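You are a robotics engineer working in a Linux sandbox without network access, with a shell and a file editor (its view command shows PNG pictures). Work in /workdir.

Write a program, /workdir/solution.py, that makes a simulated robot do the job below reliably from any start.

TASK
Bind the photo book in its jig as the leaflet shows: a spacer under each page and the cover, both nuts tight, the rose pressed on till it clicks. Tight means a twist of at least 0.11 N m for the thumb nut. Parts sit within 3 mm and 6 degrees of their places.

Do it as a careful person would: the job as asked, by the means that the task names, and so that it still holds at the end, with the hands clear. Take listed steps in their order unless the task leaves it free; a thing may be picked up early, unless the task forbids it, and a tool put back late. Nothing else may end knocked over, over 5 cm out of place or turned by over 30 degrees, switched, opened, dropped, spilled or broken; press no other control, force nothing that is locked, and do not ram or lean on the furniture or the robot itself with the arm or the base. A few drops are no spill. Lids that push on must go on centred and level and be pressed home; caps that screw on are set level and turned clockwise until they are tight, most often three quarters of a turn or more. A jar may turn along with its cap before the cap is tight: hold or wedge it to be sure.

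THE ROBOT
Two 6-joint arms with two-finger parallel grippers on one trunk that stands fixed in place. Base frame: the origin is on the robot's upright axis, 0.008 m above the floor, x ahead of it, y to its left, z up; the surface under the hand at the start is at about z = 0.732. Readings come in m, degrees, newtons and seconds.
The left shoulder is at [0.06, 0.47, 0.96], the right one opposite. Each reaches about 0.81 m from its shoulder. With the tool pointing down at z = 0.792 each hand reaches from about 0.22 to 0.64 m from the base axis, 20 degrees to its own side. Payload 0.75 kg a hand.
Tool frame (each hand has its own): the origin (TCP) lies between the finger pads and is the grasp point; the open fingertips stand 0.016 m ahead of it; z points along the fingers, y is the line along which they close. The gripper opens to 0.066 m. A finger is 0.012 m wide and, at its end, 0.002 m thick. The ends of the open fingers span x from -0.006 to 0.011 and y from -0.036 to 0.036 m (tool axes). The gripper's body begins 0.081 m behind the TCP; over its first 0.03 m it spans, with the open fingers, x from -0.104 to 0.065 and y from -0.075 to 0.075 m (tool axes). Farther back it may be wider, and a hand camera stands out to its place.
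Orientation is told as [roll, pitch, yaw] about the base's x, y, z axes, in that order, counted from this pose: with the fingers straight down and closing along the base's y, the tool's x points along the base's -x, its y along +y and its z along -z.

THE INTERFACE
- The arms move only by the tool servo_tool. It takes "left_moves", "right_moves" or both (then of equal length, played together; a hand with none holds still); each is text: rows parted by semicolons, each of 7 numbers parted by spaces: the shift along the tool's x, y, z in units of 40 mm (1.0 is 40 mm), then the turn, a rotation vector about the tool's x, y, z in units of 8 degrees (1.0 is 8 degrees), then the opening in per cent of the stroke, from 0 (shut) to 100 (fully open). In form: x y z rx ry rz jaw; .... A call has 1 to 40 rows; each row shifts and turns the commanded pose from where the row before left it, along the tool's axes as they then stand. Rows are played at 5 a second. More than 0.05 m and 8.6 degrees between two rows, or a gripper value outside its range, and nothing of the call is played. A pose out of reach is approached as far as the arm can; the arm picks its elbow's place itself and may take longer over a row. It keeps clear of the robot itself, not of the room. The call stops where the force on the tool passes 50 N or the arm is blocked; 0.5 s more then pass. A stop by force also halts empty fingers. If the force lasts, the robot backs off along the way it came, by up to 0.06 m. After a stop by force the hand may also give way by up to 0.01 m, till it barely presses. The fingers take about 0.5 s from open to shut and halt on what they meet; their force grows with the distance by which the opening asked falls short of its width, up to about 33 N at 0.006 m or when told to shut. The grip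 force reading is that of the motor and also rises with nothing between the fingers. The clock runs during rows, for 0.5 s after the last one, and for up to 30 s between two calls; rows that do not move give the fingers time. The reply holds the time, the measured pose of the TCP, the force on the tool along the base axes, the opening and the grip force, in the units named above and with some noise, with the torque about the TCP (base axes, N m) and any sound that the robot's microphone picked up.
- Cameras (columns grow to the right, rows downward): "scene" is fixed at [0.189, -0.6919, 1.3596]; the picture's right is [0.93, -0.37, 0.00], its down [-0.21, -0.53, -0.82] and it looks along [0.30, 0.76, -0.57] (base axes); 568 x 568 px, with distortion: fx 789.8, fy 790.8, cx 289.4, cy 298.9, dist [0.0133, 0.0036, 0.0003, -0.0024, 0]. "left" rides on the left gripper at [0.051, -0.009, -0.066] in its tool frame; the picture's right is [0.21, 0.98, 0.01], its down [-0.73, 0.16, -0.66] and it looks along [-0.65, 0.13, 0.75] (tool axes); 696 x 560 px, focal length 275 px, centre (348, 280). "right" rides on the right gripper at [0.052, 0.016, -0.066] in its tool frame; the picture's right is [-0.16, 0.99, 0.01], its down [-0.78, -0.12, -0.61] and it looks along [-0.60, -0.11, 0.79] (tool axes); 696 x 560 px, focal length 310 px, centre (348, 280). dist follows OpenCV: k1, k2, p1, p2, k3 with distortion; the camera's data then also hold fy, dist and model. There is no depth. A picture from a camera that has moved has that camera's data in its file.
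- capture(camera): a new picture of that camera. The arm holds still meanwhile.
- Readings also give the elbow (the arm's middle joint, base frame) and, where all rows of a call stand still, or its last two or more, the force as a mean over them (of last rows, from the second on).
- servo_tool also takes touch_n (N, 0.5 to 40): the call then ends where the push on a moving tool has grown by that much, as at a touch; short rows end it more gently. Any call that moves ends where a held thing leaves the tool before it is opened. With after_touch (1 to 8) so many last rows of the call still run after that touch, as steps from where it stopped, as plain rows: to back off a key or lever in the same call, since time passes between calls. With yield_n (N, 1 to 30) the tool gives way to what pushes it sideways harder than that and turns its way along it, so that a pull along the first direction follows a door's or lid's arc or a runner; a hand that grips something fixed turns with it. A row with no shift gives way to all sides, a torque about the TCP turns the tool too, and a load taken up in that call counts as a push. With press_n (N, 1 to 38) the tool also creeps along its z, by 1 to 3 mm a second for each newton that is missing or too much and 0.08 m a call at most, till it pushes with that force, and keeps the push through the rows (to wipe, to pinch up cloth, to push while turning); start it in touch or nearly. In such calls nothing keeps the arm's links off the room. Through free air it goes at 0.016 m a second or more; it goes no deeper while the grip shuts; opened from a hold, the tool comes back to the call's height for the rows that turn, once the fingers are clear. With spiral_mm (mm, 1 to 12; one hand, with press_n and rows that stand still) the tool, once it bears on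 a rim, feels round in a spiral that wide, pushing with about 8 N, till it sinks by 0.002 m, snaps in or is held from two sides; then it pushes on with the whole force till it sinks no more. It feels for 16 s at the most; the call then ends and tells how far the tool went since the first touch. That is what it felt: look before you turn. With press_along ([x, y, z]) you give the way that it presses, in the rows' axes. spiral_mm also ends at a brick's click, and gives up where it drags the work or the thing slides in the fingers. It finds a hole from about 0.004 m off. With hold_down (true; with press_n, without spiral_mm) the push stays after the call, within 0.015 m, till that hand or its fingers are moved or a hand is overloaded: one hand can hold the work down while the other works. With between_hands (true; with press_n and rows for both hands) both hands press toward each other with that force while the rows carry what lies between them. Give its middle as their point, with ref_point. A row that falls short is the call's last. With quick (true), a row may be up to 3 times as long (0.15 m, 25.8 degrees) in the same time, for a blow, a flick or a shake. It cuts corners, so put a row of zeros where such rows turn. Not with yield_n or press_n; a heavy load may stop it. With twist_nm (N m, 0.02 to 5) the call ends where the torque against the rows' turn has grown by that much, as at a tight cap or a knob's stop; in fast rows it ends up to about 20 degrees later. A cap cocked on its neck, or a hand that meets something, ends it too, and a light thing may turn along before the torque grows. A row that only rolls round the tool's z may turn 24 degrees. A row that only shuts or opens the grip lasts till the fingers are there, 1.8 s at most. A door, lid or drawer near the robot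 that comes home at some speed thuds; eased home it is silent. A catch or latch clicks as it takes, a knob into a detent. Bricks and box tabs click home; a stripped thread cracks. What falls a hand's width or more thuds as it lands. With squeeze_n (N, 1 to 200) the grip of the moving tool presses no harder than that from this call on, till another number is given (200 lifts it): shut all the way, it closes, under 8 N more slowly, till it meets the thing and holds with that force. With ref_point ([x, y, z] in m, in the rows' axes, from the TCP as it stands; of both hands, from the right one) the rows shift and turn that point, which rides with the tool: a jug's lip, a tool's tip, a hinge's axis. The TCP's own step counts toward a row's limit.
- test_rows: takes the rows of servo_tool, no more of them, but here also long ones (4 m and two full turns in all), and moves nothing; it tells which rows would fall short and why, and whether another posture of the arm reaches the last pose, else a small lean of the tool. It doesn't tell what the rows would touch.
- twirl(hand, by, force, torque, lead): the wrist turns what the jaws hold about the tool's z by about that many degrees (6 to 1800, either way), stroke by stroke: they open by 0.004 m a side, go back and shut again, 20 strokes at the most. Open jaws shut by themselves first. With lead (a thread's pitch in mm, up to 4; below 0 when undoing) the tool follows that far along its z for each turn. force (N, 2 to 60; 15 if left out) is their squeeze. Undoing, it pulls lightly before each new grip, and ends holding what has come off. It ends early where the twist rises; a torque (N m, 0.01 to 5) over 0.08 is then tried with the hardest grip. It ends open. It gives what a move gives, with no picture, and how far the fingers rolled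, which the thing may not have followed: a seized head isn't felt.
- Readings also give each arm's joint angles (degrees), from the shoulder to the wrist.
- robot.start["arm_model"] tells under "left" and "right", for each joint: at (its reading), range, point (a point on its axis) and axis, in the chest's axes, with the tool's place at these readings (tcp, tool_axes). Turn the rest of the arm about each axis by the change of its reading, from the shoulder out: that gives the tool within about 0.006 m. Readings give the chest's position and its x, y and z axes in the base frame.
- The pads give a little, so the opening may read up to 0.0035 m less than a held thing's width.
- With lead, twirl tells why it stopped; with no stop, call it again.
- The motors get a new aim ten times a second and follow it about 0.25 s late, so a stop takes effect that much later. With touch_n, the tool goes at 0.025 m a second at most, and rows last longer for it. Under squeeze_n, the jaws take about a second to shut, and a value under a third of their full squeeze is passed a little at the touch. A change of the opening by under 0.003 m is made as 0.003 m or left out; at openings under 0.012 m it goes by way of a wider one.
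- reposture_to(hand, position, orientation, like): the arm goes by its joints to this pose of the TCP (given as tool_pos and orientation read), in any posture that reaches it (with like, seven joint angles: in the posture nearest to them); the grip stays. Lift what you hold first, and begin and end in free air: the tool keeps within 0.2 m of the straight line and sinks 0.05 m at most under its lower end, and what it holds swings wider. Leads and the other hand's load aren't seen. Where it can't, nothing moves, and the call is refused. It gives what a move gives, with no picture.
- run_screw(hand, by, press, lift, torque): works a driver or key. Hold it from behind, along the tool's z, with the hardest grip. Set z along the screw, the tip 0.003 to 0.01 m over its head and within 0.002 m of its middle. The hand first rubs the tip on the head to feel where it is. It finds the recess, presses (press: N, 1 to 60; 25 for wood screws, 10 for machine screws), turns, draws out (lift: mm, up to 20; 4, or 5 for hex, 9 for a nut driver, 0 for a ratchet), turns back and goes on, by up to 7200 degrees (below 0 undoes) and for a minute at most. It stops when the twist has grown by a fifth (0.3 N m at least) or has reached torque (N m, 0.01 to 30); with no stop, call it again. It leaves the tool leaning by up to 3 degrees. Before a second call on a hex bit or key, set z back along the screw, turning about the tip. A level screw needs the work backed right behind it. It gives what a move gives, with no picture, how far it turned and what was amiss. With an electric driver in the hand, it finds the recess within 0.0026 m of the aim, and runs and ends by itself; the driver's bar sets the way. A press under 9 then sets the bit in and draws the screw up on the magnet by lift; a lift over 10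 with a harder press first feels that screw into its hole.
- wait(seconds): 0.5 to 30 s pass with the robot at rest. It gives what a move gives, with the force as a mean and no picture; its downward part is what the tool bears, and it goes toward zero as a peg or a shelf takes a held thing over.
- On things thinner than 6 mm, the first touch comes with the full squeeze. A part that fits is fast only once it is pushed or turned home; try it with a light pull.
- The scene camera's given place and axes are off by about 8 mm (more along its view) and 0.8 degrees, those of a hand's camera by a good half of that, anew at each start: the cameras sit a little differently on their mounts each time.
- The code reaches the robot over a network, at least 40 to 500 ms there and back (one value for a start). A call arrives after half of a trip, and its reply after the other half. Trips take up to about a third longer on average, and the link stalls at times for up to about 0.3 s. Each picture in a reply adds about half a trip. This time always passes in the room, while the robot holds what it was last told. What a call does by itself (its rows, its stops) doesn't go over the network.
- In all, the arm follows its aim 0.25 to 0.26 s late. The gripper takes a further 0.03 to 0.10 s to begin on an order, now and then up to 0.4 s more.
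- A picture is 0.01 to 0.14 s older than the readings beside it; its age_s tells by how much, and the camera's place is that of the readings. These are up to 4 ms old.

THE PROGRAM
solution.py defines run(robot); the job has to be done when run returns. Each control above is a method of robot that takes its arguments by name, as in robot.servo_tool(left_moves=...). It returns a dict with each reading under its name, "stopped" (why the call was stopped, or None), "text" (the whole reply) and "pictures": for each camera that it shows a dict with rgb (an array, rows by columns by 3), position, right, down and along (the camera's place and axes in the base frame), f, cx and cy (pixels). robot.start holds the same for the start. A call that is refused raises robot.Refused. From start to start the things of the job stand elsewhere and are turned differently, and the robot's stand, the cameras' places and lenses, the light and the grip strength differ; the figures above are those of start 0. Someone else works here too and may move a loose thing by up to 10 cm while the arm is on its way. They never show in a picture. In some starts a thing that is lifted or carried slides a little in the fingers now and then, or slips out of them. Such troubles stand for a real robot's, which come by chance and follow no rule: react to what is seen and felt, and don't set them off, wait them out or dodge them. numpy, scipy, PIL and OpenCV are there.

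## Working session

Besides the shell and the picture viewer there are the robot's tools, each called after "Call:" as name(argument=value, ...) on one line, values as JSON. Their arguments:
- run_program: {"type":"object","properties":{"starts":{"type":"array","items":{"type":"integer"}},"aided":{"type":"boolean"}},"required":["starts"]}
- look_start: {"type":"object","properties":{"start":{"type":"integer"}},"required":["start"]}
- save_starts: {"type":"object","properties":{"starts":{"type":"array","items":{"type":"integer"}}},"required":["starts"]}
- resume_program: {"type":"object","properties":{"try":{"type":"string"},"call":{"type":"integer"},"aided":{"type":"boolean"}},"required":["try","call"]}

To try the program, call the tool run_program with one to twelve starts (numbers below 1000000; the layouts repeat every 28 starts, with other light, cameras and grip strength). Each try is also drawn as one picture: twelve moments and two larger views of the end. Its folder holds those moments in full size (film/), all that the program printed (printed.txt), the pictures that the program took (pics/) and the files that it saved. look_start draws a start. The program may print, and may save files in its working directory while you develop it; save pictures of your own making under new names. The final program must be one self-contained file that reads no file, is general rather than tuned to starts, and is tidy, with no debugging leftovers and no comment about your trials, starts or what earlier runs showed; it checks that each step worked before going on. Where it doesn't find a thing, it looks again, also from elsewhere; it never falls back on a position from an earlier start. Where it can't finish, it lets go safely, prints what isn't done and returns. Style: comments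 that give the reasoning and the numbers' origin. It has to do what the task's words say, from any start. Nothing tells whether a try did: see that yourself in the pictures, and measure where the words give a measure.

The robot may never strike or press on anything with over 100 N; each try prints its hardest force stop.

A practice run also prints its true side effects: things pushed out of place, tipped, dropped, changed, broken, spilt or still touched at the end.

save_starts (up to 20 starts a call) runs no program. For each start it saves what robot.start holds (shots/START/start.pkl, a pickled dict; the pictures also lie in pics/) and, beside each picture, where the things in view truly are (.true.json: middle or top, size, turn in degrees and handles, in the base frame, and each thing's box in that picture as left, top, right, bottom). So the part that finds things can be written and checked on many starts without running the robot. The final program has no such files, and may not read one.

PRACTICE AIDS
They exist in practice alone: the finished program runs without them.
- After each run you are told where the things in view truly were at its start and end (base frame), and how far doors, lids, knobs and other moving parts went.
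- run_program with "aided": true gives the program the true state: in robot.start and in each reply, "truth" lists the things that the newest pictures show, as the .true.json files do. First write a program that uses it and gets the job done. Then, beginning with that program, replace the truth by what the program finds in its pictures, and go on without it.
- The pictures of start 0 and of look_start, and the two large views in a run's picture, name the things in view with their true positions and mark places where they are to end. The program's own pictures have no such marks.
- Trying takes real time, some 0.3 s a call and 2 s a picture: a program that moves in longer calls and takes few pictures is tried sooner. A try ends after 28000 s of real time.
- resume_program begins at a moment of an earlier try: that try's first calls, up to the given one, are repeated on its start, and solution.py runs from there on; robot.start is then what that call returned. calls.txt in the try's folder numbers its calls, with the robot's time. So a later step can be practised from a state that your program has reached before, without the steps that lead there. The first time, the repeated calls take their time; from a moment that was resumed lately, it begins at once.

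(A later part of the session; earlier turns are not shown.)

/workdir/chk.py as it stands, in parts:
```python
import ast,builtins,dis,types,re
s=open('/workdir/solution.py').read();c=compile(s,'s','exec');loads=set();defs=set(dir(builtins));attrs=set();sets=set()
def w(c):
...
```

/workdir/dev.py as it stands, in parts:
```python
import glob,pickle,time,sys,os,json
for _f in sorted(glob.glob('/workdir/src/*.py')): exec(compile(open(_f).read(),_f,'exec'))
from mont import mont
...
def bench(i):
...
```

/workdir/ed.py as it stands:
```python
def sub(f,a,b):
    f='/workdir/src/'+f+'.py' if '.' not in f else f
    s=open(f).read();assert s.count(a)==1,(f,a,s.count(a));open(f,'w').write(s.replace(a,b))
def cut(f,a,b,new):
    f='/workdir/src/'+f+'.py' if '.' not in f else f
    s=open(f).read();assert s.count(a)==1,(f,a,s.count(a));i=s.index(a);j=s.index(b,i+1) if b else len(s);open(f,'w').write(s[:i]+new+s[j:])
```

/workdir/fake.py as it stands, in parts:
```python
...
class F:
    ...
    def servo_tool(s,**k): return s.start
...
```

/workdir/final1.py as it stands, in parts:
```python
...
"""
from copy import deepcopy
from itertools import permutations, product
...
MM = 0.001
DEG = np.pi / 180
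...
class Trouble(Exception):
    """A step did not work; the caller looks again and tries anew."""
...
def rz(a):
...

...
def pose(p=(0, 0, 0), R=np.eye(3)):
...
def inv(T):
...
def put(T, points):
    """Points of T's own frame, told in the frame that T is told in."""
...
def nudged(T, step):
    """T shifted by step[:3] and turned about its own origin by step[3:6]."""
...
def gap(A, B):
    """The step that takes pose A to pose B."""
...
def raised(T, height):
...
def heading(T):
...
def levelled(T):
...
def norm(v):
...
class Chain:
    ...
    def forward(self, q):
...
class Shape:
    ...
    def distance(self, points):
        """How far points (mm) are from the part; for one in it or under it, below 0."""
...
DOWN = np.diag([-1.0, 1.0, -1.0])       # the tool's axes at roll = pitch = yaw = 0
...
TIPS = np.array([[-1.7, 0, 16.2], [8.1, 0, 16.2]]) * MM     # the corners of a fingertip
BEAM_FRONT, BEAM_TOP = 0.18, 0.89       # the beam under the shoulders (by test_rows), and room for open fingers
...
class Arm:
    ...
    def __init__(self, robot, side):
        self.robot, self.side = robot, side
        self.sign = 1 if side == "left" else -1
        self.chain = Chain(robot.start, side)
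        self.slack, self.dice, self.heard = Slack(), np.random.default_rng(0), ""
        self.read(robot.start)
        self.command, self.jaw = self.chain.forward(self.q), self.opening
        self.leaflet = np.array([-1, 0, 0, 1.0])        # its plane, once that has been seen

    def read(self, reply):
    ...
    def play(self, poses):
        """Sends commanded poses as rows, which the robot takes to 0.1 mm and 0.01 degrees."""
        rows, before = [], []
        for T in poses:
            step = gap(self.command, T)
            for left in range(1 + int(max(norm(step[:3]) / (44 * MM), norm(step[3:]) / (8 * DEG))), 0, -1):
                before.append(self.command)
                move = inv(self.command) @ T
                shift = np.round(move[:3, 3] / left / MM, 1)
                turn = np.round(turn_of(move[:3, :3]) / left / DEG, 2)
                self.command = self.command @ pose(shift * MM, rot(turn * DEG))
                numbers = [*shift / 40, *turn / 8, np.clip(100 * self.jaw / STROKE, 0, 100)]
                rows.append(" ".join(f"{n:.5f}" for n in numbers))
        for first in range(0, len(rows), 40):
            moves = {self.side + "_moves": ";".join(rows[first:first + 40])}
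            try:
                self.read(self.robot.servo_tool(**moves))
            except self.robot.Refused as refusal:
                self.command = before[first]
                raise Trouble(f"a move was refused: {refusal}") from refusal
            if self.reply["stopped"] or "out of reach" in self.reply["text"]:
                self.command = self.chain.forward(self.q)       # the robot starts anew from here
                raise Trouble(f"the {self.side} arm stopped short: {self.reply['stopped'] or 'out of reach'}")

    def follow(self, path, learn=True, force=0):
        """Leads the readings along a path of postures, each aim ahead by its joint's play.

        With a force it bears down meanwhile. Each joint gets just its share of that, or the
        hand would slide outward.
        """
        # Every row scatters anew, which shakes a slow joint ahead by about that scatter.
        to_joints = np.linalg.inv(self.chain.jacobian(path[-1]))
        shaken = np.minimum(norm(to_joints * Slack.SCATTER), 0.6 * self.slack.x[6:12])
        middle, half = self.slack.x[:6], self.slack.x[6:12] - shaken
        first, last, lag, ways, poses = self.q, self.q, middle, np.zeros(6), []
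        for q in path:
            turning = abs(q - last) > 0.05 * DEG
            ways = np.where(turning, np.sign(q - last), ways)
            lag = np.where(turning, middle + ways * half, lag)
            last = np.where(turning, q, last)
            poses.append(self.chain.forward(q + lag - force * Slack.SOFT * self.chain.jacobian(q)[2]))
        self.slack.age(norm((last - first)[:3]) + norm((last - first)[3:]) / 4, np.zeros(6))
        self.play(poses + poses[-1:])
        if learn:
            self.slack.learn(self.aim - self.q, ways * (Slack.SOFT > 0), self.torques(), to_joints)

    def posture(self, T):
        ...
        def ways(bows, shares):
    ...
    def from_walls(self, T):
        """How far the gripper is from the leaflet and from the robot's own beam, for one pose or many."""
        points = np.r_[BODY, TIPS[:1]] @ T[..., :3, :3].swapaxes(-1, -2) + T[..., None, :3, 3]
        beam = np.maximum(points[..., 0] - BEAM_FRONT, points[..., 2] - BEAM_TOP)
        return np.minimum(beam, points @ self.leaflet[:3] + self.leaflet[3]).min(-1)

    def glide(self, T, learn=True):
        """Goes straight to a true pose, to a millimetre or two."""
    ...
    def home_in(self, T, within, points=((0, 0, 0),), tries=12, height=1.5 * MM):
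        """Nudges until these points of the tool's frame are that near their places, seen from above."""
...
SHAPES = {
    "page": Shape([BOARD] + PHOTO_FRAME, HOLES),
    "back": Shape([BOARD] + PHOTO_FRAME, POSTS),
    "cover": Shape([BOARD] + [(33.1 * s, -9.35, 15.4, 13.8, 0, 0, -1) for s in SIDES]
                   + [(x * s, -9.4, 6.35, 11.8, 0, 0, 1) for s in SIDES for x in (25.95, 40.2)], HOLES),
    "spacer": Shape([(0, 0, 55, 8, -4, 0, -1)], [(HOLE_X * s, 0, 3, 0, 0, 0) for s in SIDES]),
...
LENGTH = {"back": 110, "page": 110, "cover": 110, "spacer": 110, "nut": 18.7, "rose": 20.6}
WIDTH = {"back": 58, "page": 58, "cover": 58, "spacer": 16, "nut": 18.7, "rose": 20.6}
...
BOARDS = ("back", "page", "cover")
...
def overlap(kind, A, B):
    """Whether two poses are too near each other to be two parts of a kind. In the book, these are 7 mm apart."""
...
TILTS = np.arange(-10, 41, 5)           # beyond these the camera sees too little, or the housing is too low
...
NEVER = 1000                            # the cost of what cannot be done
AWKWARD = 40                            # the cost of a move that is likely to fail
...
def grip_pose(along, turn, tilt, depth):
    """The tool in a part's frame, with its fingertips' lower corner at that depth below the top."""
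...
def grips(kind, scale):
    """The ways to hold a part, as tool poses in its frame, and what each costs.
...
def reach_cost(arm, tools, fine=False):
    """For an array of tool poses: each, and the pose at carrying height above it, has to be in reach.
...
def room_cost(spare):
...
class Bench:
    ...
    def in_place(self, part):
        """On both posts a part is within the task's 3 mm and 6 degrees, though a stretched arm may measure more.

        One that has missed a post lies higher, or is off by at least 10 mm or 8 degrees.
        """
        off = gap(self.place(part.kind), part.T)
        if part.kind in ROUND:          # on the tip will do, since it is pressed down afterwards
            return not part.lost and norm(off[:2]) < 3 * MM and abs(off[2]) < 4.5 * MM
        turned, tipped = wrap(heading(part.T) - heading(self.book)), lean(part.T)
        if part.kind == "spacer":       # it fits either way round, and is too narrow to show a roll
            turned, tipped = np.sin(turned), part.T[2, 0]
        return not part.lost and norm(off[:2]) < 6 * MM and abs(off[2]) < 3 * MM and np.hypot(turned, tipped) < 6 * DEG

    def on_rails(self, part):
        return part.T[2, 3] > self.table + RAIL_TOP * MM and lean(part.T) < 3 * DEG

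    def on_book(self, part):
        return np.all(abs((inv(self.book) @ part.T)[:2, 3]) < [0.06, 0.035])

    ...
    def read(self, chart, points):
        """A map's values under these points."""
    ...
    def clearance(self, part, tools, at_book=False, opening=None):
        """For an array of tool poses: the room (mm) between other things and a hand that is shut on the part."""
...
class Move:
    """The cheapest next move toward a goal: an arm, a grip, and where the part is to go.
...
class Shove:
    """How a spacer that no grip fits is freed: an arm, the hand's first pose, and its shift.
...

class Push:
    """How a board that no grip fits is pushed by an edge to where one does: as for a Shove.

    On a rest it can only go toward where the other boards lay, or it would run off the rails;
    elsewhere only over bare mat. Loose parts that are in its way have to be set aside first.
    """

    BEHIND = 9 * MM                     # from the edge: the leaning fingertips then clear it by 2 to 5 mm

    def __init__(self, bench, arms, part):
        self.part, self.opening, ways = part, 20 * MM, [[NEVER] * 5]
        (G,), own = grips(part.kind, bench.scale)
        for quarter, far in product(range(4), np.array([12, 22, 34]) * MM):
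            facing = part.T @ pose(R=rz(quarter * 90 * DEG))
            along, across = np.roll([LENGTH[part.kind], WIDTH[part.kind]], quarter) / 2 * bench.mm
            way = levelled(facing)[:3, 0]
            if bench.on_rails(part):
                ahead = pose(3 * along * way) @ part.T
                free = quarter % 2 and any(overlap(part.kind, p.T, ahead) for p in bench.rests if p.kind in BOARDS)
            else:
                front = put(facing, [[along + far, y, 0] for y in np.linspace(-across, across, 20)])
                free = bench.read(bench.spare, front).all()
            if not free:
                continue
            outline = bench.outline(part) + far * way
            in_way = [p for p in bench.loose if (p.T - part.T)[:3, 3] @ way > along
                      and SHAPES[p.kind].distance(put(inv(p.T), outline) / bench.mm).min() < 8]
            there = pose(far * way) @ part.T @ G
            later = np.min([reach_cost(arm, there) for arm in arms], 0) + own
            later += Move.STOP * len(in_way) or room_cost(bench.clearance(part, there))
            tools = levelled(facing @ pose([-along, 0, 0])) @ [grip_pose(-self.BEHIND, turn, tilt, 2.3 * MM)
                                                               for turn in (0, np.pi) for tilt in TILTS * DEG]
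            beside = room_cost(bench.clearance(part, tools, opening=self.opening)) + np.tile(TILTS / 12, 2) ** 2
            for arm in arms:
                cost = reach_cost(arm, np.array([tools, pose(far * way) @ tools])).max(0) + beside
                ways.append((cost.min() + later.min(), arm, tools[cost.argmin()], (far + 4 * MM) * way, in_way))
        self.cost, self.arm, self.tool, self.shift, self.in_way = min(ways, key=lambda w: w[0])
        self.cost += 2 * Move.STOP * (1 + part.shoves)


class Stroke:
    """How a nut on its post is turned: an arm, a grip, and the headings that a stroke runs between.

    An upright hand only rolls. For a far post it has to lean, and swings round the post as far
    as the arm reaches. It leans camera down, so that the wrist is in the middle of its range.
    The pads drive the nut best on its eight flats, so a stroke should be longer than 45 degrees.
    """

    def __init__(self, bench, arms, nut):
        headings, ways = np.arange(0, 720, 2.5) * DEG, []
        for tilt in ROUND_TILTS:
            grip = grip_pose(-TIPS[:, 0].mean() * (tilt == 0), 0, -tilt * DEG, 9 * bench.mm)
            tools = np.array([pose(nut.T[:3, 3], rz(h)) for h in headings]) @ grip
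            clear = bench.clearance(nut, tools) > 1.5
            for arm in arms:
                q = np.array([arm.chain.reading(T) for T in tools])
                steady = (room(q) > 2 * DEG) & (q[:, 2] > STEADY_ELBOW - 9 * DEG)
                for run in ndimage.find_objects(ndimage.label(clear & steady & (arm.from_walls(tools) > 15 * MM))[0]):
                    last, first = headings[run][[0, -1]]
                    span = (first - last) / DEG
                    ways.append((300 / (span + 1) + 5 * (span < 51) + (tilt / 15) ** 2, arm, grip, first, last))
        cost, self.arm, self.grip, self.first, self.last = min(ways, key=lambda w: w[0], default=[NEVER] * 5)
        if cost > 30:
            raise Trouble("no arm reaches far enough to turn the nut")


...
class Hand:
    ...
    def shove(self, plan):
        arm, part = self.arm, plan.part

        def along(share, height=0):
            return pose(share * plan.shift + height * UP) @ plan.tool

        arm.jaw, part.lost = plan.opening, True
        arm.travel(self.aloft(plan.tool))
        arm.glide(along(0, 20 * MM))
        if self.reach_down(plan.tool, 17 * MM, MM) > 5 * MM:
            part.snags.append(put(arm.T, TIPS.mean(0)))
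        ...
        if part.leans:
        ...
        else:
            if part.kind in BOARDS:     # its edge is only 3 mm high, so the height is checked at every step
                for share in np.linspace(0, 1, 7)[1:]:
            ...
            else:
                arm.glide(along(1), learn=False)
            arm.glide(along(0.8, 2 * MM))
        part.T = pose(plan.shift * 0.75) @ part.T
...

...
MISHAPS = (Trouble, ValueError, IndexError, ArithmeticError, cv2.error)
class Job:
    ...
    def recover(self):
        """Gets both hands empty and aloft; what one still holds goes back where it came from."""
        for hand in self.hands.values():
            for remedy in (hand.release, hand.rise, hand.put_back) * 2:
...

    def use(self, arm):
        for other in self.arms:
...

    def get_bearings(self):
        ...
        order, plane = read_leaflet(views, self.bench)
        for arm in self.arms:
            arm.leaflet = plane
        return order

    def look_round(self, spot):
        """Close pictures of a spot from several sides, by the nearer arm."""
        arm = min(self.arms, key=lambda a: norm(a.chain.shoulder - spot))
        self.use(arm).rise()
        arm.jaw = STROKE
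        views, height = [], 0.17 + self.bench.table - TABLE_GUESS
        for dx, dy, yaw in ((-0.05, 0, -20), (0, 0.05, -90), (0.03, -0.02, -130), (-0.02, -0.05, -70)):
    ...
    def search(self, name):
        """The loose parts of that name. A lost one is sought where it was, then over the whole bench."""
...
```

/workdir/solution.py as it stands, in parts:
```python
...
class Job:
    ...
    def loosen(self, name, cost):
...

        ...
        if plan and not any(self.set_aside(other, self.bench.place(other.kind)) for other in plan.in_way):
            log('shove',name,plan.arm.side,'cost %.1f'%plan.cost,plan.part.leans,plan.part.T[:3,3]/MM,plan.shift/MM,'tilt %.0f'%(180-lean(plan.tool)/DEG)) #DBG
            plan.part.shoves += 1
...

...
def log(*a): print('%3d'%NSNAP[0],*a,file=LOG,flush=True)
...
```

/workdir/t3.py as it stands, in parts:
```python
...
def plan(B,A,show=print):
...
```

Call:
run_program(starts=[13,41,69,125,153], aided=true)

```text
start 13: the program ran to its end; ended at 254 s after 105 calls; force stops 0; side effects: none; picture: runs/057_start13/film.png
truly, at the start (base frame, m): spacer strip middle [0.264, 0.041, 0.752], turned -10.0 degrees; book page middle [0.222, 0.186, 0.752], turned -99.0 degrees; spacer strip middle [0.265, -0.011, 0.752], turned 9.0 degrees; book page middle [0.3, 0.174, 0.752], turned 84.0 degrees; spacer strip middle [0.262, -0.057, 0.752], turned -16.0 degrees; book page middle [0.296, -0.274, 0.753], turned 115.0 degrees; spacer strip middle [0.252, -0.093, 0.75], turned 0.0 degrees; book page middle [0.384, -0.248, 0.753], turned 95.0 degrees; spacer strip middle [0.253, -0.144, 0.747], turned -1.0 degrees; book cover middle [0.389, 0.157, 0.753], turned 67.0 degrees; thumb nut middle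 [0.513, 0.003, 0.745], turned -11.0 degrees; thumb nut middle [0.524, -0.131, 0.745], turned 80.0 degrees; rose button middle [0.348, -0.111, 0.747], turned -11.0 degrees; board rest middle [0.303, 0.173, 0.744], turned -103.0 degrees; dress form middle [0.291, 0.308, 0.755], turned -72.0 degrees; rose pot middle [0.34, 0.318, 0.754], turned -83.0 degrees
truly, at the end (base frame, m): spacer strip middle [0.264, 0.041, 0.752], turned -10.0 degrees; book page middle [0.262, 0.177, 0.752], turned -99.0 degrees; spacer strip middle [0.265, -0.011, 0.752], turned 9.0 degrees; book page middle [0.511, 0.155, 0.742], turned -90.0 degrees; spacer strip middle [0.262, -0.057, 0.752], turned -16.0 degrees; book page middle [0.296, -0.274, 0.753], turned 115.0 degrees; spacer strip middle [0.252, -0.093, 0.75], turned 0.0 degrees; book page middle [0.384, -0.248, 0.753], turned 95.0 degrees; spacer strip middle [0.253, -0.144, 0.747], turned -1.0 degrees; book cover middle [0.429, 0.152, 0.753], turned 68.0 degrees; thumb nut middle [0.524, -0.131, 0.745], turned 80.0 degrees; rose button middle [0.348, -0.111, 0.747], turned -11.0 degrees; board rest middle [0.343, 0.166, 0.744], turned -102.0 degrees; dress form middle [0.291, 0.308, 0.755], turned -72.0 degrees; rose pot middle [0.34, 0.318, 0.754], turned -83.0 degrees; shop counter middle [0.257, 0.377, 0.756], turned -64.0 degrees
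truly, parts that move: pink mailer left inner wall turns from 90 (shut) to 0 (open) degrees: -0 at the start, -0 to -0 on the way, -0 at the end; pink mailer left outer wall turns from 90 (shut) to 0 (open) degrees: -0 at the start, -0 to -0 on the way, -0 at the end; pink mailer left wall top turns from 90 (shut) to 0 (open) degrees: -0 at the start, -0 to -0 on the way, -0 at the end
pink
true [193.28 191.61 762.83] read [194.6  181.85 763.68] [220.34 187.38 751.71] 94.91319728968325
down -0.3682774919644416 op 49.9 gf 0.0 F [0.2, 0.5, 4.1] M [0.26, 0.22, -0.13]
  0.0 [-0.1   0.13 -0.25 -0.06 -0.03 -0.32] op 49.9 gf 0.4 F [-2.7, 3.5, 6.5] M [0.19, 0.22, -0.1]
  1.0 [40.35 -7.85 -0.33  0.04  0.18 -0.25] op 49.7 gf 0.0 F [-8.6, 8.4, 6.0] M [-0.3, -0.17, 0.16]
truth ([0.262, 0.177, 0.752], -99.0, 0, [0.749, 0.756]) ([0.343, 0.166, 0.744], -102.0, 0, [0.739, 0.749])

start 41: the program ran to its end; ended at 204 s after 78 calls; force stops 0; side effects: none; picture: runs/057_start41/film.png
truly, at the start (base frame, m): spacer strip middle [0.264, 0.041, 0.752], turned -10.0 degrees; book page middle [0.222, 0.186, 0.752], turned -99.0 degrees; spacer strip middle [0.265, -0.011, 0.752], turned 9.0 degrees; book page middle [0.3, 0.174, 0.752], turned 84.0 degrees; spacer strip middle [0.262, -0.057, 0.752], turned -16.0 degrees; book page middle [0.296, -0.274, 0.753], turned 115.0 degrees; spacer strip middle [0.252, -0.093, 0.75], turned 0.0 degrees; book page middle [0.384, -0.248, 0.753], turned 95.0 degrees; spacer strip middle [0.253, -0.144, 0.747], turned -1.0 degrees; book cover middle [0.389, 0.157, 0.753], turned 67.0 degrees; thumb nut middle [0.513, 0.003, 0.745], turned -11.0 degrees; thumb nut middle [0.524, -0.131, 0.745], turned 80.0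 degrees; rose button middle [0.348, -0.111, 0.747], turned -11.0 degrees; board rest middle [0.283, -0.027, 0.744], turned 1.0 degrees; book back board middle [0.413, -0.047, 0.762], turned -87.0 degrees; board rest middle [0.342, -0.26, 0.744], turned -80.0 degrees
truly, at the end (base frame, m): spacer strip middle [0.264, 0.041, 0.752], turned -10.0 degrees; book page middle [0.251, 0.175, 0.752], turned -99.0 degrees; spacer strip middle [0.265, -0.011, 0.752], turned 9.0 degrees; book page middle [0.308, 0.172, 0.752], turned 81.0 degrees; spacer strip middle [0.262, -0.057, 0.752], turned -16.0 degrees; book page middle [0.296, -0.274, 0.753], turned 115.0 degrees; spacer strip middle [0.252, -0.093, 0.75], turned 0.0 degrees; book page middle [0.384, -0.248, 0.753], turned 95.0 degrees; book cover middle [0.391, 0.157, 0.753], turned 67.0 degrees; thumb nut middle [0.513, 0.003, 0.745], turned -11.0 degrees; thumb nut middle [0.524, -0.131, 0.745], turned 80.0 degrees; rose button middle [0.348, -0.111, 0.747], turned -11.0 degrees; board rest middle [0.305, 0.172, 0.744], turned -103.0 degrees; dress form middle [0.291, 0.308, 0.755], turned -72.0 degrees; rose pot middle [0.34, 0.318, 0.754], turned -83.0 degrees; shop counter middle [0.257, 0.377, 0.756], turned -64.0 degrees
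truly, parts that move: pink mailer left inner wall turns from 90 (shut) to 0 (open) degrees: -0 at the start, -0 to -0 on the way, -0 at the end; pink mailer left front ear turns from 90 (shut) to 0 (open) degrees: -0 at the start, -0 to -0 on the way, -0 at the end; pink mailer left outer wall turns from 90 (shut) to 0 (open) degrees: -0 at the start, -0 to -0 on the way, -0 at the end
pink
true [193.18 192.18 763.4 ] read [194.72 181.63 763.75] [220.33 188.02 752.29] 107.13238537333113
down 0.8895439519340798 op 50.0 gf 0.0 F [3.1, -4.2, -3.5] M [-0.25, -0.24, 0.15]
  0.0 [ 0.23 -0.03 -0.59  0.14 -0.12 -0.45] op 49.8 gf 0.0 F [1.7, -1.7, 9.0] M [0.16, 0.13, -0.2]
  1.0 [ 31.1  -10.56  -0.82   0.52   1.26  -1.66] op 50.0 gf 0.0 F [-14.8, 9.1, 11.5] M [-0.35, -0.05, 0.16]
truth ([0.251, 0.175, 0.752], -99.0, 0, [0.749, 0.756]) ([0.305, 0.172, 0.744], -103.0, 0, [0.739, 0.749])

start 69: the program ran to its end; ended at 244 s after 100 calls; force stops 0; side effects: none; picture: runs/057_start69/film.png
truly, at the start (base frame, m): spacer strip middle [0.264, 0.041, 0.752], turned -10.0 degrees; book page middle [0.222, 0.186, 0.752], turned -99.0 degrees; spacer strip middle [0.265, -0.011, 0.752], turned 9.0 degrees; book page middle [0.3, 0.174, 0.752], turned 84.0 degrees; spacer strip middle [0.262, -0.057, 0.752], turned -16.0 degrees; book page middle [0.296, -0.274, 0.753], turned 115.0 degrees; spacer strip middle [0.252, -0.093, 0.75], turned 0.0 degrees; book page middle [0.384, -0.248, 0.753], turned 95.0 degrees; spacer strip middle [0.253, -0.144, 0.747], turned -1.0 degrees; book cover middle [0.389, 0.157, 0.753], turned 67.0 degrees; thumb nut middle [0.513, 0.003, 0.745], turned -11.0 degrees; thumb nut middle [0.524, -0.131, 0.745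], turned 80.0 degrees; rose button middle [0.348, -0.111, 0.747], turned -11.0 degrees; board rest middle [0.303, 0.173, 0.744], turned -103.0 degrees; board rest middle [0.283, -0.027, 0.744], turned 1.0 degrees; rose pot middle [0.34, 0.318, 0.754], turned -83.0 degrees
truly, at the end (base frame, m): spacer strip middle [0.264, 0.041, 0.752], turned -10.0 degrees; book page middle [0.262, 0.176, 0.752], turned -99.0 degrees; spacer strip middle [0.265, -0.011, 0.752], turned 9.0 degrees; book page middle [0.499, 0.11, 0.742], turned 37.0 degrees; spacer strip middle [0.262, -0.057, 0.752], turned -16.0 degrees; book page middle [0.296, -0.274, 0.753], turned 115.0 degrees; spacer strip middle [0.252, -0.093, 0.75], turned 0.0 degrees; book page middle [0.384, -0.248, 0.753], turned 95.0 degrees; spacer strip middle [0.253, -0.144, 0.747], turned -1.0 degrees; book cover middle [0.428, 0.15, 0.753], turned 68.0 degrees; thumb nut middle [0.524, -0.131, 0.745], turned 80.0 degrees; rose button middle [0.348, -0.111, 0.747], turned -11.0 degrees; board rest middle [0.342, 0.165, 0.744], turned -102.0 degrees; dress form middle [0.291, 0.308, 0.755], turned -72.0 degrees; shop counter middle [0.257, 0.377, 0.756], turned -64.0 degrees; board rest middle [0.283, -0.027, 0.744], turned 1.0 degrees
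truly, parts that move: pink mailer left inner wall turns from 90 (shut) to 0 (open) degrees: -0 at the start, -0 to -0 on the way, -0 at the end; pink mailer left wall top turns from 90 (shut) to 0 (open) degrees: -0 at the start, -0 to -0 on the way, -0 at the end
pink
true [193.76 191.69 763.07] read [194.93 182.24 763.23] [220.78 187.5  751.74] 92.42184253390768
down -0.0381305705016155 op 49.9 gf 0.1 F [0.7, 0.2, 4.6] M [0.26, 0.25, -0.13]
  0.0 [-0.09  0.32  0.18  0.28 -0.   -0.24] op 49.6 gf 0.0 F [-8.2, 10.0, 9.2] M [-0.25, -0.15, 0.06]
  1.0 [39.82 -8.65  0.31  0.06  0.08 -0.29] op 49.8 gf 0.1 F [-10.5, 8.2, 8.1] M [-0.24, -0.16, 0.18]
truth ([0.262, 0.176, 0.752], -99.0, 0, [0.749, 0.756]) ([0.342, 0.165, 0.744], -102.0, 0, [0.739, 0.749])

start 125: the program ran to its end; ended at 273 s after 101 calls; force stops 0; side effects: none; picture: runs/057_start125/film.png
truly, at the start (base frame, m): spacer strip middle [0.264, 0.041, 0.752], turned -10.0 degrees; book page middle [0.222, 0.186, 0.752], turned -99.0 degrees; spacer strip middle [0.265, -0.011, 0.752], turned 9.0 degrees; book page middle [0.3, 0.174, 0.752], turned 84.0 degrees; spacer strip middle [0.262, -0.057, 0.752], turned -16.0 degrees; book page middle [0.296, -0.274, 0.753], turned 115.0 degrees; spacer strip middle [0.252, -0.093, 0.75], turned 0.0 degrees; book page middle [0.384, -0.248, 0.753], turned 95.0 degrees; spacer strip middle [0.253, -0.144, 0.747], turned -1.0 degrees; book cover middle [0.389, 0.157, 0.753], turned 67.0 degrees; thumb nut middle [0.513, 0.003, 0.745], turned -11.0 degrees; thumb nut middle [0.524, -0.131, 0.745], turned 80.0 degrees; rose button middle [0.348, -0.111, 0.747], turned -11.0 degrees; board rest middle [0.283, -0.027, 0.744],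 turned 1.0 degrees; book back board middle [0.413, -0.047, 0.762], turned -87.0 degrees; board rest middle [0.342, -0.26, 0.744], turned -80.0 degrees
truly, at the end (base frame, m): spacer strip middle [0.264, 0.041, 0.752], turned -10.0 degrees; book page middle [0.223, 0.186, 0.752], turned -99.0 degrees; spacer strip middle [0.265, -0.011, 0.752], turned 9.0 degrees; book page middle [0.531, 0.132, 0.742], turned -76.0 degrees; spacer strip middle [0.262, -0.057, 0.752], turned -16.0 degrees; book page middle [0.296, -0.274, 0.753], turned 115.0 degrees; spacer strip middle [0.252, -0.093, 0.75], turned 0.0 degrees; book page middle [0.384, -0.248, 0.753], turned 95.0 degrees; spacer strip middle [0.253, -0.144, 0.747], turned -1.0 degrees; book cover middle [0.389, 0.157, 0.753], turned 67.0 degrees; thumb nut middle [0.513, 0.003, 0.745], turned -11.0 degrees; thumb nut middle [0.524, -0.131, 0.745], turned 80.0 degrees; rose button middle [0.348, -0.111, 0.747], turned -11.0 degrees; board rest middle [0.303, 0.173, 0.744], turned -103.0 degrees; dress form middle [0.291, 0.308, 0.755], turned -72.0 degrees; shop counter middle [0.257, 0.377, 0.756], turned -64.0 degrees
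truly, parts that move: pink mailer left inner wall turns from 90 (shut) to 0 (open) degrees: -0 at the start, -0 to -0 on the way, -0 at the end; pink mailer left front ear turns from 90 (shut) to 0 (open) degrees: -0 at the start, -0 to -0 on the way, -0 at the end; pink mailer left outer wall turns from 90 (shut) to 0 (open) degrees: -0 at the start, -0 to -0 on the way, -0 at the end
pink
true [193.31 191.77 763.54] read [194.65 181.96 763.93] [220.34 187.6  752.29] 94.32850813557586
down 0.20304304066187662 op 49.9 gf 0.1 F [2.6, -3.0, 5.2] M [0.25, 0.25, -0.15]
  0.0 [ 0.24 -0.46 -0.26 -0.14 -0.04 -0.28] op 49.9 gf 0.0 F [-7.5, 7.8, 2.2] M [-0.24, -0.22, 0.14]
  1.0 [42.73 -6.77 -0.97 -0.03 -0.25  0.23] op 49.9 gf 0.1 F [-8.0, 8.0, 3.0] M [-0.22, -0.18, 0.16]
truth ([0.223, 0.186, 0.752], -99.0, 0, [0.749, 0.756]) ([0.303, 0.173, 0.744], -103.0, 0, [0.739, 0.749])

start 153: the program ran to its end; ended at 231 s after 100 calls; force stops 0; side effects: none; picture: runs/057_start153/film.png
truly, at the start (base frame, m): spacer strip middle [0.264, 0.041, 0.752], turned -9.0 degrees; spacer strip middle [0.265, -0.011, 0.752], turned 9.0 degrees; book page middle [0.3, 0.174, 0.752], turned 84.0 degrees; spacer strip middle [0.262, -0.057, 0.752], turned -16.0 degrees; book page middle [0.297, -0.274, 0.753], turned 115.0 degrees; spacer strip middle [0.252, -0.093, 0.75], turned 0.0 degrees; book page middle [0.384, -0.248, 0.753], turned 95.0 degrees; spacer strip middle [0.253, -0.144, 0.747], turned -1.0 degrees; book cover middle [0.389, 0.158, 0.753], turned 67.0 degrees; thumb nut middle [0.513, 0.004, 0.745], turned -11.0 degrees; thumb nut middle [0.524, -0.131, 0.745], turned 80.0 degrees; rose button middle [0.348, -0.111, 0.747], turned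 -11.0 degrees; board rest middle [0.283, -0.027, 0.744], turned 1.0 degrees; book back board middle [0.413, -0.047, 0.762], turned -87.0 degrees; board rest middle [0.303, 0.173, 0.744], turned -103.0 degrees; rose pot middle [0.34, 0.318, 0.754], turned -83.0 degrees
truly, at the end (base frame, m): spacer strip middle [0.264, 0.041, 0.752], turned -9.0 degrees; book page middle [0.225, 0.184, 0.752], turned -100.0 degrees; spacer strip middle [0.265, -0.011, 0.752], turned 9.0 degrees; book page middle [0.51, 0.124, 0.742], turned -76.0 degrees; book page middle [0.297, -0.274, 0.753], turned 115.0 degrees; book page middle [0.384, -0.248, 0.753], turned 95.0 degrees; spacer strip middle [0.253, -0.144, 0.747], turned -1.0 degrees; book cover middle [0.389, 0.158, 0.753], turned 67.0 degrees; thumb nut middle [0.513, 0.004, 0.745], turned -11.0 degrees; thumb nut middle [0.524, -0.131, 0.745], turned 80.0 degrees; rose button middle [0.348, -0.111, 0.747], turned -11.0 degrees; board rest middle [0.304, 0.173, 0.744], turned -103.0 degrees; dress form middle [0.291, 0.308, 0.755], turned -72.0 degrees; rose pot middle [0.34, 0.318, 0.754], turned -83.0 degrees; shop counter middle [0.257, 0.377, 0.756], turned -64.0 degrees; board rest middle [0.283, -0.027, 0.744], turned 1.0 degrees
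truly, parts that move: pink mailer left inner wall turns from 90 (shut) to 0 (open) degrees: -0 at the start, -0 to -0 on the way, -0 at the end; pink mailer left front ear turns from 90 (shut) to 0 (open) degrees: -0 at the start, -0 to -0 on the way, -0 at the end; pink mailer left outer wall turns from 90 (shut) to 0 (open) degrees: -0 at the start, -0 to -0 on the way, -0 at the end; pink mailer left wall top turns from 90 (shut) to 0 (open) degrees: -0 at the start, -0 to -0 on the way, -0 at the end
pink
true [193.53 192.   763.37] read [194.5  182.14 763.05] [220.62 187.82 752.14] 93.49880856271402
down -0.1488851366683308 op 50.2 gf 0.0 F [0.3, 1.5, 5.0] M [0.27, 0.21, -0.14]
  0.0 [ 0.22  0.73  0.36  0.15 -0.12 -0.25] op 50.2 gf 1.0 F [-5.0, 6.4, 7.2] M [0.01, 0.01, -0.1]
  1.0 [43.19 -6.82 -0.4   0.21 -0.11  0.31] op 50.2 gf 0.0 F [-8.0, 7.9, 3.0] M [-0.25, -0.22, 0.14]
truth ([0.225, 0.184, 0.752], -100.0, 0, [0.749, 0.756]) ([0.304, 0.173, 0.744], -103.0, 0, [0.739, 0.749])
```

```bash
cd /workdir && cat > x2.py <<'E'

import re
def run(robot):
    np.set_printoptions(suppress=True,precision=1,linewidth=200)
    r=robot.start
    def TT(r): return pose(r['left_tool_pos'],Rotation.from_euler('xyz',r['left_orientation'],degrees=True).as_matrix()@DOWN)
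    R=TT(r)[:3,:3]
    def rows(ds): return ';'.join(' '.join('%.5f'%n for n in np.array(d)@R/40)+' 0 0 0 100' for d in ds)
    def probe(u):
        u=np.array(u,float);base=0
        for step in (20,0.6):
            t=robot.test_rows(left_moves=rows([u*base]+[u*step]*38))['text']
            m=re.search(r'\(row (\d+): ([^;]*)',t)
            if not m: return None
            base+=(int(m[1])-2)*step
        return round(base,1)
    def sh(r):
        print(r['left_tool_pos'],r['left_orientation'],r['stopped'],[l for l in r['text'].split('\n') if not l.startswith(('t:','right_','chest','left_'))])
        print('   probes',[probe(u) for u in ([1,0,0],[0,-1,0],[0,0,1],[-1,0,0])])
    sh(robot.servo_tool(left_moves=rows([[10,0,0]]*3+[[0,0,-10]]*4)))
    sh(robot.servo_tool(left_moves=rows([[0,0,10]]*2)))
    sh(robot.servo_tool(left_moves=rows([[-8,0,0]]*20+[[8,0,0]]*3)))
    sh(robot.servo_tool(left_moves=rows([[0,0,0]]*2)))
    for k in range(2): sh(robot.servo_tool(left_moves=rows([[-20,0,0]]*2)))
    sh(robot.servo_tool(left_moves=rows([[10,0,20]])))
E
cat final1.py x2.py > solution.py
```

```text
(no output)
```

Call:
resume_program(try="052_start716085", call=127)

```text
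start 716085: the program ran to its end; ended at 356 s after 63 calls; force stops 0; side effects: none; picture: runs/058_start716085/film.png
truly, at the start (base frame, m): spacer strip middle [0.264, 0.041, 0.752], turned -9.0 degrees; book page middle [0.222, 0.186, 0.752], turned -99.0 degrees; spacer strip middle [0.265, -0.011, 0.752], turned 9.0 degrees; book page middle [0.3, 0.174, 0.752], turned 84.0 degrees; spacer strip middle [0.262, -0.057, 0.752], turned -16.0 degrees; book page middle [0.297, -0.274, 0.753], turned 115.0 degrees; spacer strip middle [0.252, -0.093, 0.75], turned 0.0 degrees; book page middle [0.384, -0.248, 0.753], turned 95.0 degrees; spacer strip middle [0.253, -0.144, 0.747], turned -1.0 degrees; book cover middle [0.389, 0.158, 0.753], turned 67.0 degrees; thumb nut middle [0.513, 0.004, 0.745], turned -11.0 degrees; thumb nut middle [0.524, -0.131, 0.745], turned 80.0 degrees; rose button middle [0.348, -0.111, 0.747], turned -11.0 degrees; board rest middle [0.303, 0.173, 0.744], turned -103.0 degrees; board rest middle [0.283, -0.027, 0.744], turned 1.0 degrees; dress form middle [0.291, 0.308, 0.755], turned -72.0 degrees
truly, at the end (base frame, m): spacer strip middle [0.264, 0.041, 0.752], turned -10.0 degrees; book page middle [0.222, 0.186, 0.752], turned -99.0 degrees; spacer strip middle [0.265, -0.011, 0.752], turned 9.0 degrees; book page middle [0.52, 0.104, 0.742], turned -60.0 degrees; spacer strip middle [0.262, -0.057, 0.752], turned -16.0 degrees; book page middle [0.297, -0.274, 0.753], turned 115.0 degrees; spacer strip middle [0.433, -0.046, 0.744], turned -86.0 degrees; book page middle [0.384, -0.248, 0.753], turned 95.0 degrees; spacer strip middle [0.253, -0.144, 0.747], turned -1.0 degrees; book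 cover middle [0.389, 0.158, 0.753], turned 67.0 degrees; thumb nut middle [0.513, 0.004, 0.745], turned -11.0 degrees; thumb nut middle [0.524, -0.131, 0.745], turned 80.0 degrees; rose button middle [0.348, -0.111, 0.747], turned -11.0 degrees; board rest middle [0.303, 0.173, 0.744], turned -103.0 degrees; dress form middle [0.291, 0.308, 0.755], turned -72.0 degrees; rose pot middle [0.34, 0.318, 0.754], turned -83.0 degrees
[0.2997, 0.1605, 0.8] [-3.4, 26.1, 37.1] None ["left joints allow a turn about the tool's z of: [220.0, -120.0]"]
   probes [247.2, 276.2, 437.4, 89.6]
[0.2964, 0.1632, 0.8102] [-2.1, 26.4, 37.7] None ["left joints allow a turn about the tool's z of: [230.0, -120.0]"]
   probes [248.4, 277.4, 416.8, 92.0]
[0.2129, 0.1629, 0.8143] [-2.8, 26.0, 37.3] None ["left hand out of reach, approached as far as the arm can: row 12 (row 12: the arm would meet the robot's body; short by 0.008 m and 0.0 degrees)", "left joints allow a turn about the tool's z of: [80.0, 0.0]"]
   probes [336.2, 139.4, 458.0, None]
[0.2129, 0.1629, 0.8143] [-2.8, 26.0, 37.3] None ["left joints allow a turn about the tool's z of: [80.0, 0.0]"]
   probes [336.2, 139.4, 458.0, None]
[0.2129, 0.1629, 0.8143] [-2.8, 26.0, 37.3] None ["left hand out of reach, approached as far as the arm can: row 1 (row 1: the arm would meet the robot's body; short by 0.019 m and 0.0 degrees)", "left joints allow a turn about the tool's z of: [80.0, 0.0]"]
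   probes [336.8, None, 458.6, None]
[0.2129, 0.1629, 0.8143] [-2.8, 26.0, 37.3] None ["left hand out of reach, approached as far as the arm can: row 1 (row 1: the arm would meet the robot's body; short by 0.02 m and 0.0 degrees)", "left joints allow a turn about the tool's z of: [80.0, 0.0]"]
   probes [336.8, None, 459.8, None]
[0.2176, 0.1649, 0.8305] [-2.3, 26.1, 37.7] None ["left joints allow a turn about the tool's z of: [230.0, -110.0]"]
   probes [327.2, 316.2, 435.0, None]
```

```bash
cd /workdir && python - <<'E'
s=open('x2.py').read()
s=s[:s.index("    sh(robot.servo_tool(left_moves=rows([[10,0,0]]*3")]+'''    sh(robot.servo_tool(left_moves=rows([[10,0,10]]*5)))
    sh(robot.servo_tool(left_moves=rows([[0,-20,0]]*20+[[0,20,0]]*20)))
    sh(robot.servo_tool(left_moves=rows([[0,-20,0]]*20)))
    sh(robot.servo_tool(left_moves=rows([[0,20,0]]*12)))
'''
s=s.replace("([1,0,0],[0,-1,0],[0,0,1],[-1,0,0])","([1,0,0],[0,-1,0],[0,0,1])")
open('x2.py','w').write(s)
E
cat final1.py x2.py > solution.py
```

```text
(no output)
```

Call:
resume_program(try="052_start716085", call=127)

```text
start 716085: the program ran to its end; ended at 340 s after 28 calls; force stops 0; side effects: none; picture: runs/059_start716085/film.png
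truly, at the start (base frame, m): spacer strip middle [0.264, 0.041, 0.752], turned -9.0 degrees; book page middle [0.222, 0.186, 0.752], turned -99.0 degrees; spacer strip middle [0.265, -0.011, 0.752], turned 9.0 degrees; book page middle [0.3, 0.174, 0.752], turned 84.0 degrees; spacer strip middle [0.262, -0.057, 0.752], turned -16.0 degrees; book page middle [0.297, -0.274, 0.753], turned 115.0 degrees; spacer strip middle [0.252, -0.093, 0.75], turned 0.0 degrees; book page middle [0.384, -0.248, 0.753], turned 95.0 degrees; spacer strip middle [0.253, -0.144, 0.747], turned -1.0 degrees; book cover middle [0.389, 0.158, 0.753], turned 67.0 degrees; thumb nut middle [0.513, 0.004, 0.745], turned -11.0 degrees; thumb nut middle [0.524, -0.131, 0.745], turned 80.0 degrees; rose button middle [0.348, -0.111, 0.747], turned -11.0 degrees; board rest middle [0.303, 0.173, 0.744], turned -103.0 degrees; board rest middle [0.283, -0.027, 0.744], turned 1.0 degrees; dress form middle [0.291, 0.308, 0.755], turned -72.0 degrees
truly, at the end (base frame, m): spacer strip middle [0.264, 0.041, 0.752], turned -10.0 degrees; book page middle [0.222, 0.186, 0.752], turned -99.0 degrees; spacer strip middle [0.265, -0.011, 0.752], turned 9.0 degrees; book page middle [0.52, 0.104, 0.742], turned -60.0 degrees; spacer strip middle [0.262, -0.057, 0.752], turned -16.0 degrees; book page middle [0.297, -0.274, 0.753], turned 115.0 degrees; spacer strip middle [0.433, -0.046, 0.744], turned -86.0 degrees; book page middle [0.384, -0.248, 0.753], turned 95.0 degrees; spacer strip middle [0.253, -0.144, 0.747], turned -1.0 degrees; book cover middle [0.389, 0.158, 0.753], turned 67.0 degrees; thumb nut middle [0.513, 0.004, 0.745], turned -11.0 degrees; thumb nut middle [0.524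, -0.131, 0.745], turned 80.0 degrees; rose button middle [0.348, -0.111, 0.747], turned -11.0 degrees; board rest middle [0.303, 0.173, 0.744], turned -103.0 degrees; dress form middle [0.291, 0.308, 0.755], turned -72.0 degrees; rose pot middle [0.34, 0.318, 0.754], turned -83.0 degrees
[0.3182, 0.1621, 0.8876] [-3.4, 26.2, 37.2] None ["left joints allow a turn about the tool's z of: [230.0, -110.0]"]
   probes [219.4, 258.0, 335.6]
[0.3195, -0.0913, 0.8834] [-2.5, 25.9, 37.7] None ['left hand out of reach, approached as far as the arm can: row 13 (row 13: joint 2 at its end (1 is at the shoulder); short by 0.005 m and 0.0 degrees)', "left joints allow a turn about the tool's z of: [270.0, -70.0]"]
   probes [11.4, 14.4, None]
[0.3203, -0.0925, 0.8857] [-3.0, 25.9, 37.6] None ['left hand out of reach, approached as far as the arm can: row 1 (row 1: joint 2 at its end (1 is at the shoulder); short by 0.02 m and 0.0 degrees)', "left joints allow a turn about the tool's z of: [270.0, -70.0]"]
   probes [10.2, 2.4, None]
[0.3207, 0.146, 0.881] [-2.3, 26.3, 37.8] None ["left joints allow a turn about the tool's z of: [230.0, -110.0]"]
   probes [213.2, 243.0, 330.2]
```

```bash
cd /workdir && python - <<'E'
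from ed import *
sub('a_kin','from copy import deepcopy','import re\nfrom copy import deepcopy')
sub('d_arm','''        rows, before = [], []
''','''        rows, passed = [], [self.command]
''')
sub('d_arm','''                before.append(self.command)
''','')
sub('d_arm','''                numbers = [*shift / 40,''','''                passed.append(self.command)
                numbers = [*shift / 40,''')
sub('d_arm','self.command = before[first]','self.command = passed[first]')
cut('d_arm','''            if self.reply["stopped"] or "out of reach"''','    def follow(','''            if self.reply["stopped"]:
                self.command = self.chain.forward(self.q)       # the robot starts anew from here
                raise Trouble(f"the {self.side} arm stopped short: {self.reply['stopped']}")
            if short := re.search(r"\\(row (\\d+): (.*?); short by ([\\d.]+) m and ([\\d.]+) deg", self.reply["text"]):
                # A row that is out of reach ends the call, and the command stays where that row got to.
                start, end = passed[first + int(short[1]) - 1:][:2]
                size = norm(gap(start, end).reshape(2, 3)) / [MM, DEG]
                undone = size @ [float(short[3]) / MM, float(short[4])] / max(size @ size, 1)
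                self.command = nudged(start, max(1 - undone, 0) * gap(start, end))
            if "out of reach" in self.reply["text"]:
                raise Trouble(f"the {self.side} arm stopped short: {short[2] if short else 'out of reach'}")

    def back_off(self):
        """After a stop at the robot's own body: steps clear of it, and gives it more room from then on."""
        if "robot's body" in self.reply["text"]:
            self.beam_front = min(self.beam_front + 6 * MM, BEAM_FRONT + 12 * MM)
            self.play([pose([10 * MM, 0, 15 * MM]) @ self.command])

''')
sub('d_arm','''        self.leaflet = np.array([-1, 0, 0, 1.0])''','''        self.beam_front = BEAM_FRONT
        self.leaflet = np.array([-1, 0, 0, 1.0])''')
sub('d_arm','points[..., 0] - BEAM_FRONT','points[..., 0] - self.beam_front')
cut('k_job','        for hand in self.hands.values():','    def use(','''        for arm in self.arms:
            hand = self.hands.get(arm)
            for remedy in ([arm.back_off, hand.release, hand.rise, hand.put_back] if hand else [arm.back_off]) * 2:
                try:
                    remedy()
                except MISHAPS as trouble:
                    print(f"Also, {trouble}.")
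                    log('  ALSO',trouble) #DBG

''')
cut('h_plan','class Push:','class Stroke:','''class Push:
    """How a board that no grip fits is pushed by an edge to where one does: as for a Shove.

    On a rest it can only go toward where the other boards lay, or it would run off the rails;
    elsewhere only over bare mat. Loose parts that are in its way have to be set aside first.
    Dragging it by its top is the last resort, since the rest may then slide along.
    """

    BEHIND = 9 * MM                     # from the edge: the leaning fingertips then clear it by 2 to 5 mm

    def __init__(self, bench, arms, part):
        self.part, self.opening, ways = part, 20 * MM, [[NEVER] * 6]
        (G,), own = grips(part.kind, bench.scale)
        # A skew lets the hand stand square to the robot's beam, which gains half a centimetre there.
        turns, skews, tilts = np.array(list(product((0, 180), range(-10, 11, 5), TILTS))).T
        stances = [grip_pose(0, turn * DEG, tilt * DEG, 0) for turn, tilt in zip(turns + skews, tilts)]
        for quarter, far in product(range(4), np.array([12, 22, 32, 40]) * MM):
            facing = part.T @ pose(R=rz(quarter * 90 * DEG))
            along, across = np.roll([LENGTH[part.kind], WIDTH[part.kind]], quarter) / 2 * bench.mm
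            way = levelled(facing)[:3, 0]
            if bench.on_rails(part):
                ahead = pose(3 * along * way) @ part.T
                free = quarter % 2 and any(overlap(part.kind, p.T, ahead) for p in bench.rests if p.kind in BOARDS)
            else:
                front = put(facing, [[along + far, y, 0] for y in np.linspace(-across, across, 20)])
                free = bench.read(bench.spare, front).all()
            if not free:
                continue
            outline = bench.outline(part) + far * way
            in_way = [p for p in bench.loose if (p.T - part.T)[:3, 3] @ way > along
                      and SHAPES[p.kind].distance(put(inv(p.T), outline) / bench.mm).min() < 8]
            there = pose(far * way) @ part.T @ G
            later = np.min([reach_cost(arm, there) for arm in arms], 0) + own
            later += Move.STOP * len(in_way) or room_cost(bench.clearance(part, there))
            behind = levelled(facing @ pose([-along, 0, 0])) @ pose([-self.BEHIND, 0, -2.3 * MM])
            on_top = raised(levelled(facing), SHAPES[part.kind].rows[:, 2].max() * bench.mm)
            for drags, frame, shift in ((False, behind, (far + 4 * MM) * way), (True, on_top, far * way)):
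                tools = frame @ stances
                beside = room_cost(bench.clearance(part, tools, opening=self.opening))
                beside += (tilts / 12) ** 2 + (skews / 8) ** 2 + 2 * AWKWARD * drags
                for arm in arms:
                    cost = reach_cost(arm, np.array([tools, pose(shift) @ tools])).max(0) + beside
                    ways.append((cost.min() + later.min(), arm, tools[cost.argmin()], shift, in_way, drags))
        self.cost, self.arm, self.tool, self.shift, self.in_way, self.drags = min(ways, key=lambda w: w[0])
        self.cost += 2 * Move.STOP * (1 + part.shoves)


''')
cut('i_hand','''            if part.kind in BOARDS:     # its edge''','''            arm.glide(along(0.8''','''            if part.kind == "spacer":
                arm.glide(along(1), learn=False)
            elif plan.drags:
                for share in np.linspace(0, 1, 6):
                    arm.follow([arm.posture(along(share, -2.5 * MM))] * 2, learn=False, force=2)
            else:                       # a board's edge is only 3 mm high, so the height is checked at every step
                for share in np.linspace(0, 1, 7)[1:]:
                    arm.home_in(along(share), 3 * MM, TIPS, 3, MM)
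''')
sub('k_job',"plan.part.leans,plan.part.T","plan.part.leans,getattr(plan,'drags',0),len(plan.in_way),'yaw %.0f'%(heading(plan.tool)/DEG),plan.part.T")
E
cat > final.py <<'E'
import glob,re
s=''.join(l.rstrip()+'\n' for f in sorted(glob.glob('/workdir/src/*.py')) for l in open(f) if '#DBG' not in l)
s=re.sub(r'\n+(# -{10,}[^\n]*)\n+',r'\n\n\n\1\n\n',s).rstrip()+'\n'
open('/workdir/solution.py','w').write(s);compile(s,'s','exec');print(len(s.split('\n')),max(map(len,s.split('\n'))))
E
python final.py; diff final1.py solution.py | grep -c '^[<>]'; diff final1.py solution.py | head -30; grep -n "reply = \|\.reply=" src/*.py; grep -n -i "pink\|blue\|shove" runs/057_start41/log.txt | head -20
```

```text
2155 120
67
11a12
> import re
570a572
>         self.beam_front = BEAM_FRONT
601c603
<         rows, before = [], []
---
>         rows, passed = [], [self.command]
605d606
<                 before.append(self.command)
609a611
>                 passed.append(self.command)
617c619
<                 self.command = before[first]
---
>                 self.command = passed[first]
619c621
<             if self.reply["stopped"] or "out of reach" in self.reply["text"]:
---
>             if self.reply["stopped"]:
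621c623,637
<                 raise Trouble(f"the {self.side} arm stopped short: {self.reply['stopped'] or 'out of reach'}")
---
>                 raise Trouble(f"the {self.side} arm stopped short: {self.reply['stopped']}")
>             if short := re.search(r"\(row (\d+): (.*?); short by ([\d.]+) m and ([\d.]+) deg", self.reply["text"]):
>                 # A row that is out of reach ends the call, and the command stays where that row got to.
>                 start, end = passed[first + int(short[1]) - 1:][:2]
>                 size = norm(gap(start, end).reshape(2, 3)) / [MM, DEG]
>                 undone = size @ [float(short[3]) / MM, float(short[4])] / max(size @ size, 1)
>                 self.command = nudged(start, max(1 - undone, 0) * gap(start, end))
src/d_arm.py:96:        self.reply = reply
src/d_arm.py:276:        reply = self.robot.capture(camera=self.side)
4:  0     pink [220.79 188.23 751.76] -99 1
5:  0     blue [299.13 177.63 751.65] 85 0
16:  4 shove pink left cost 107.1 False [220.33 188.02 752.29] [37.56 -5.76  0.  ] tilt 40
```

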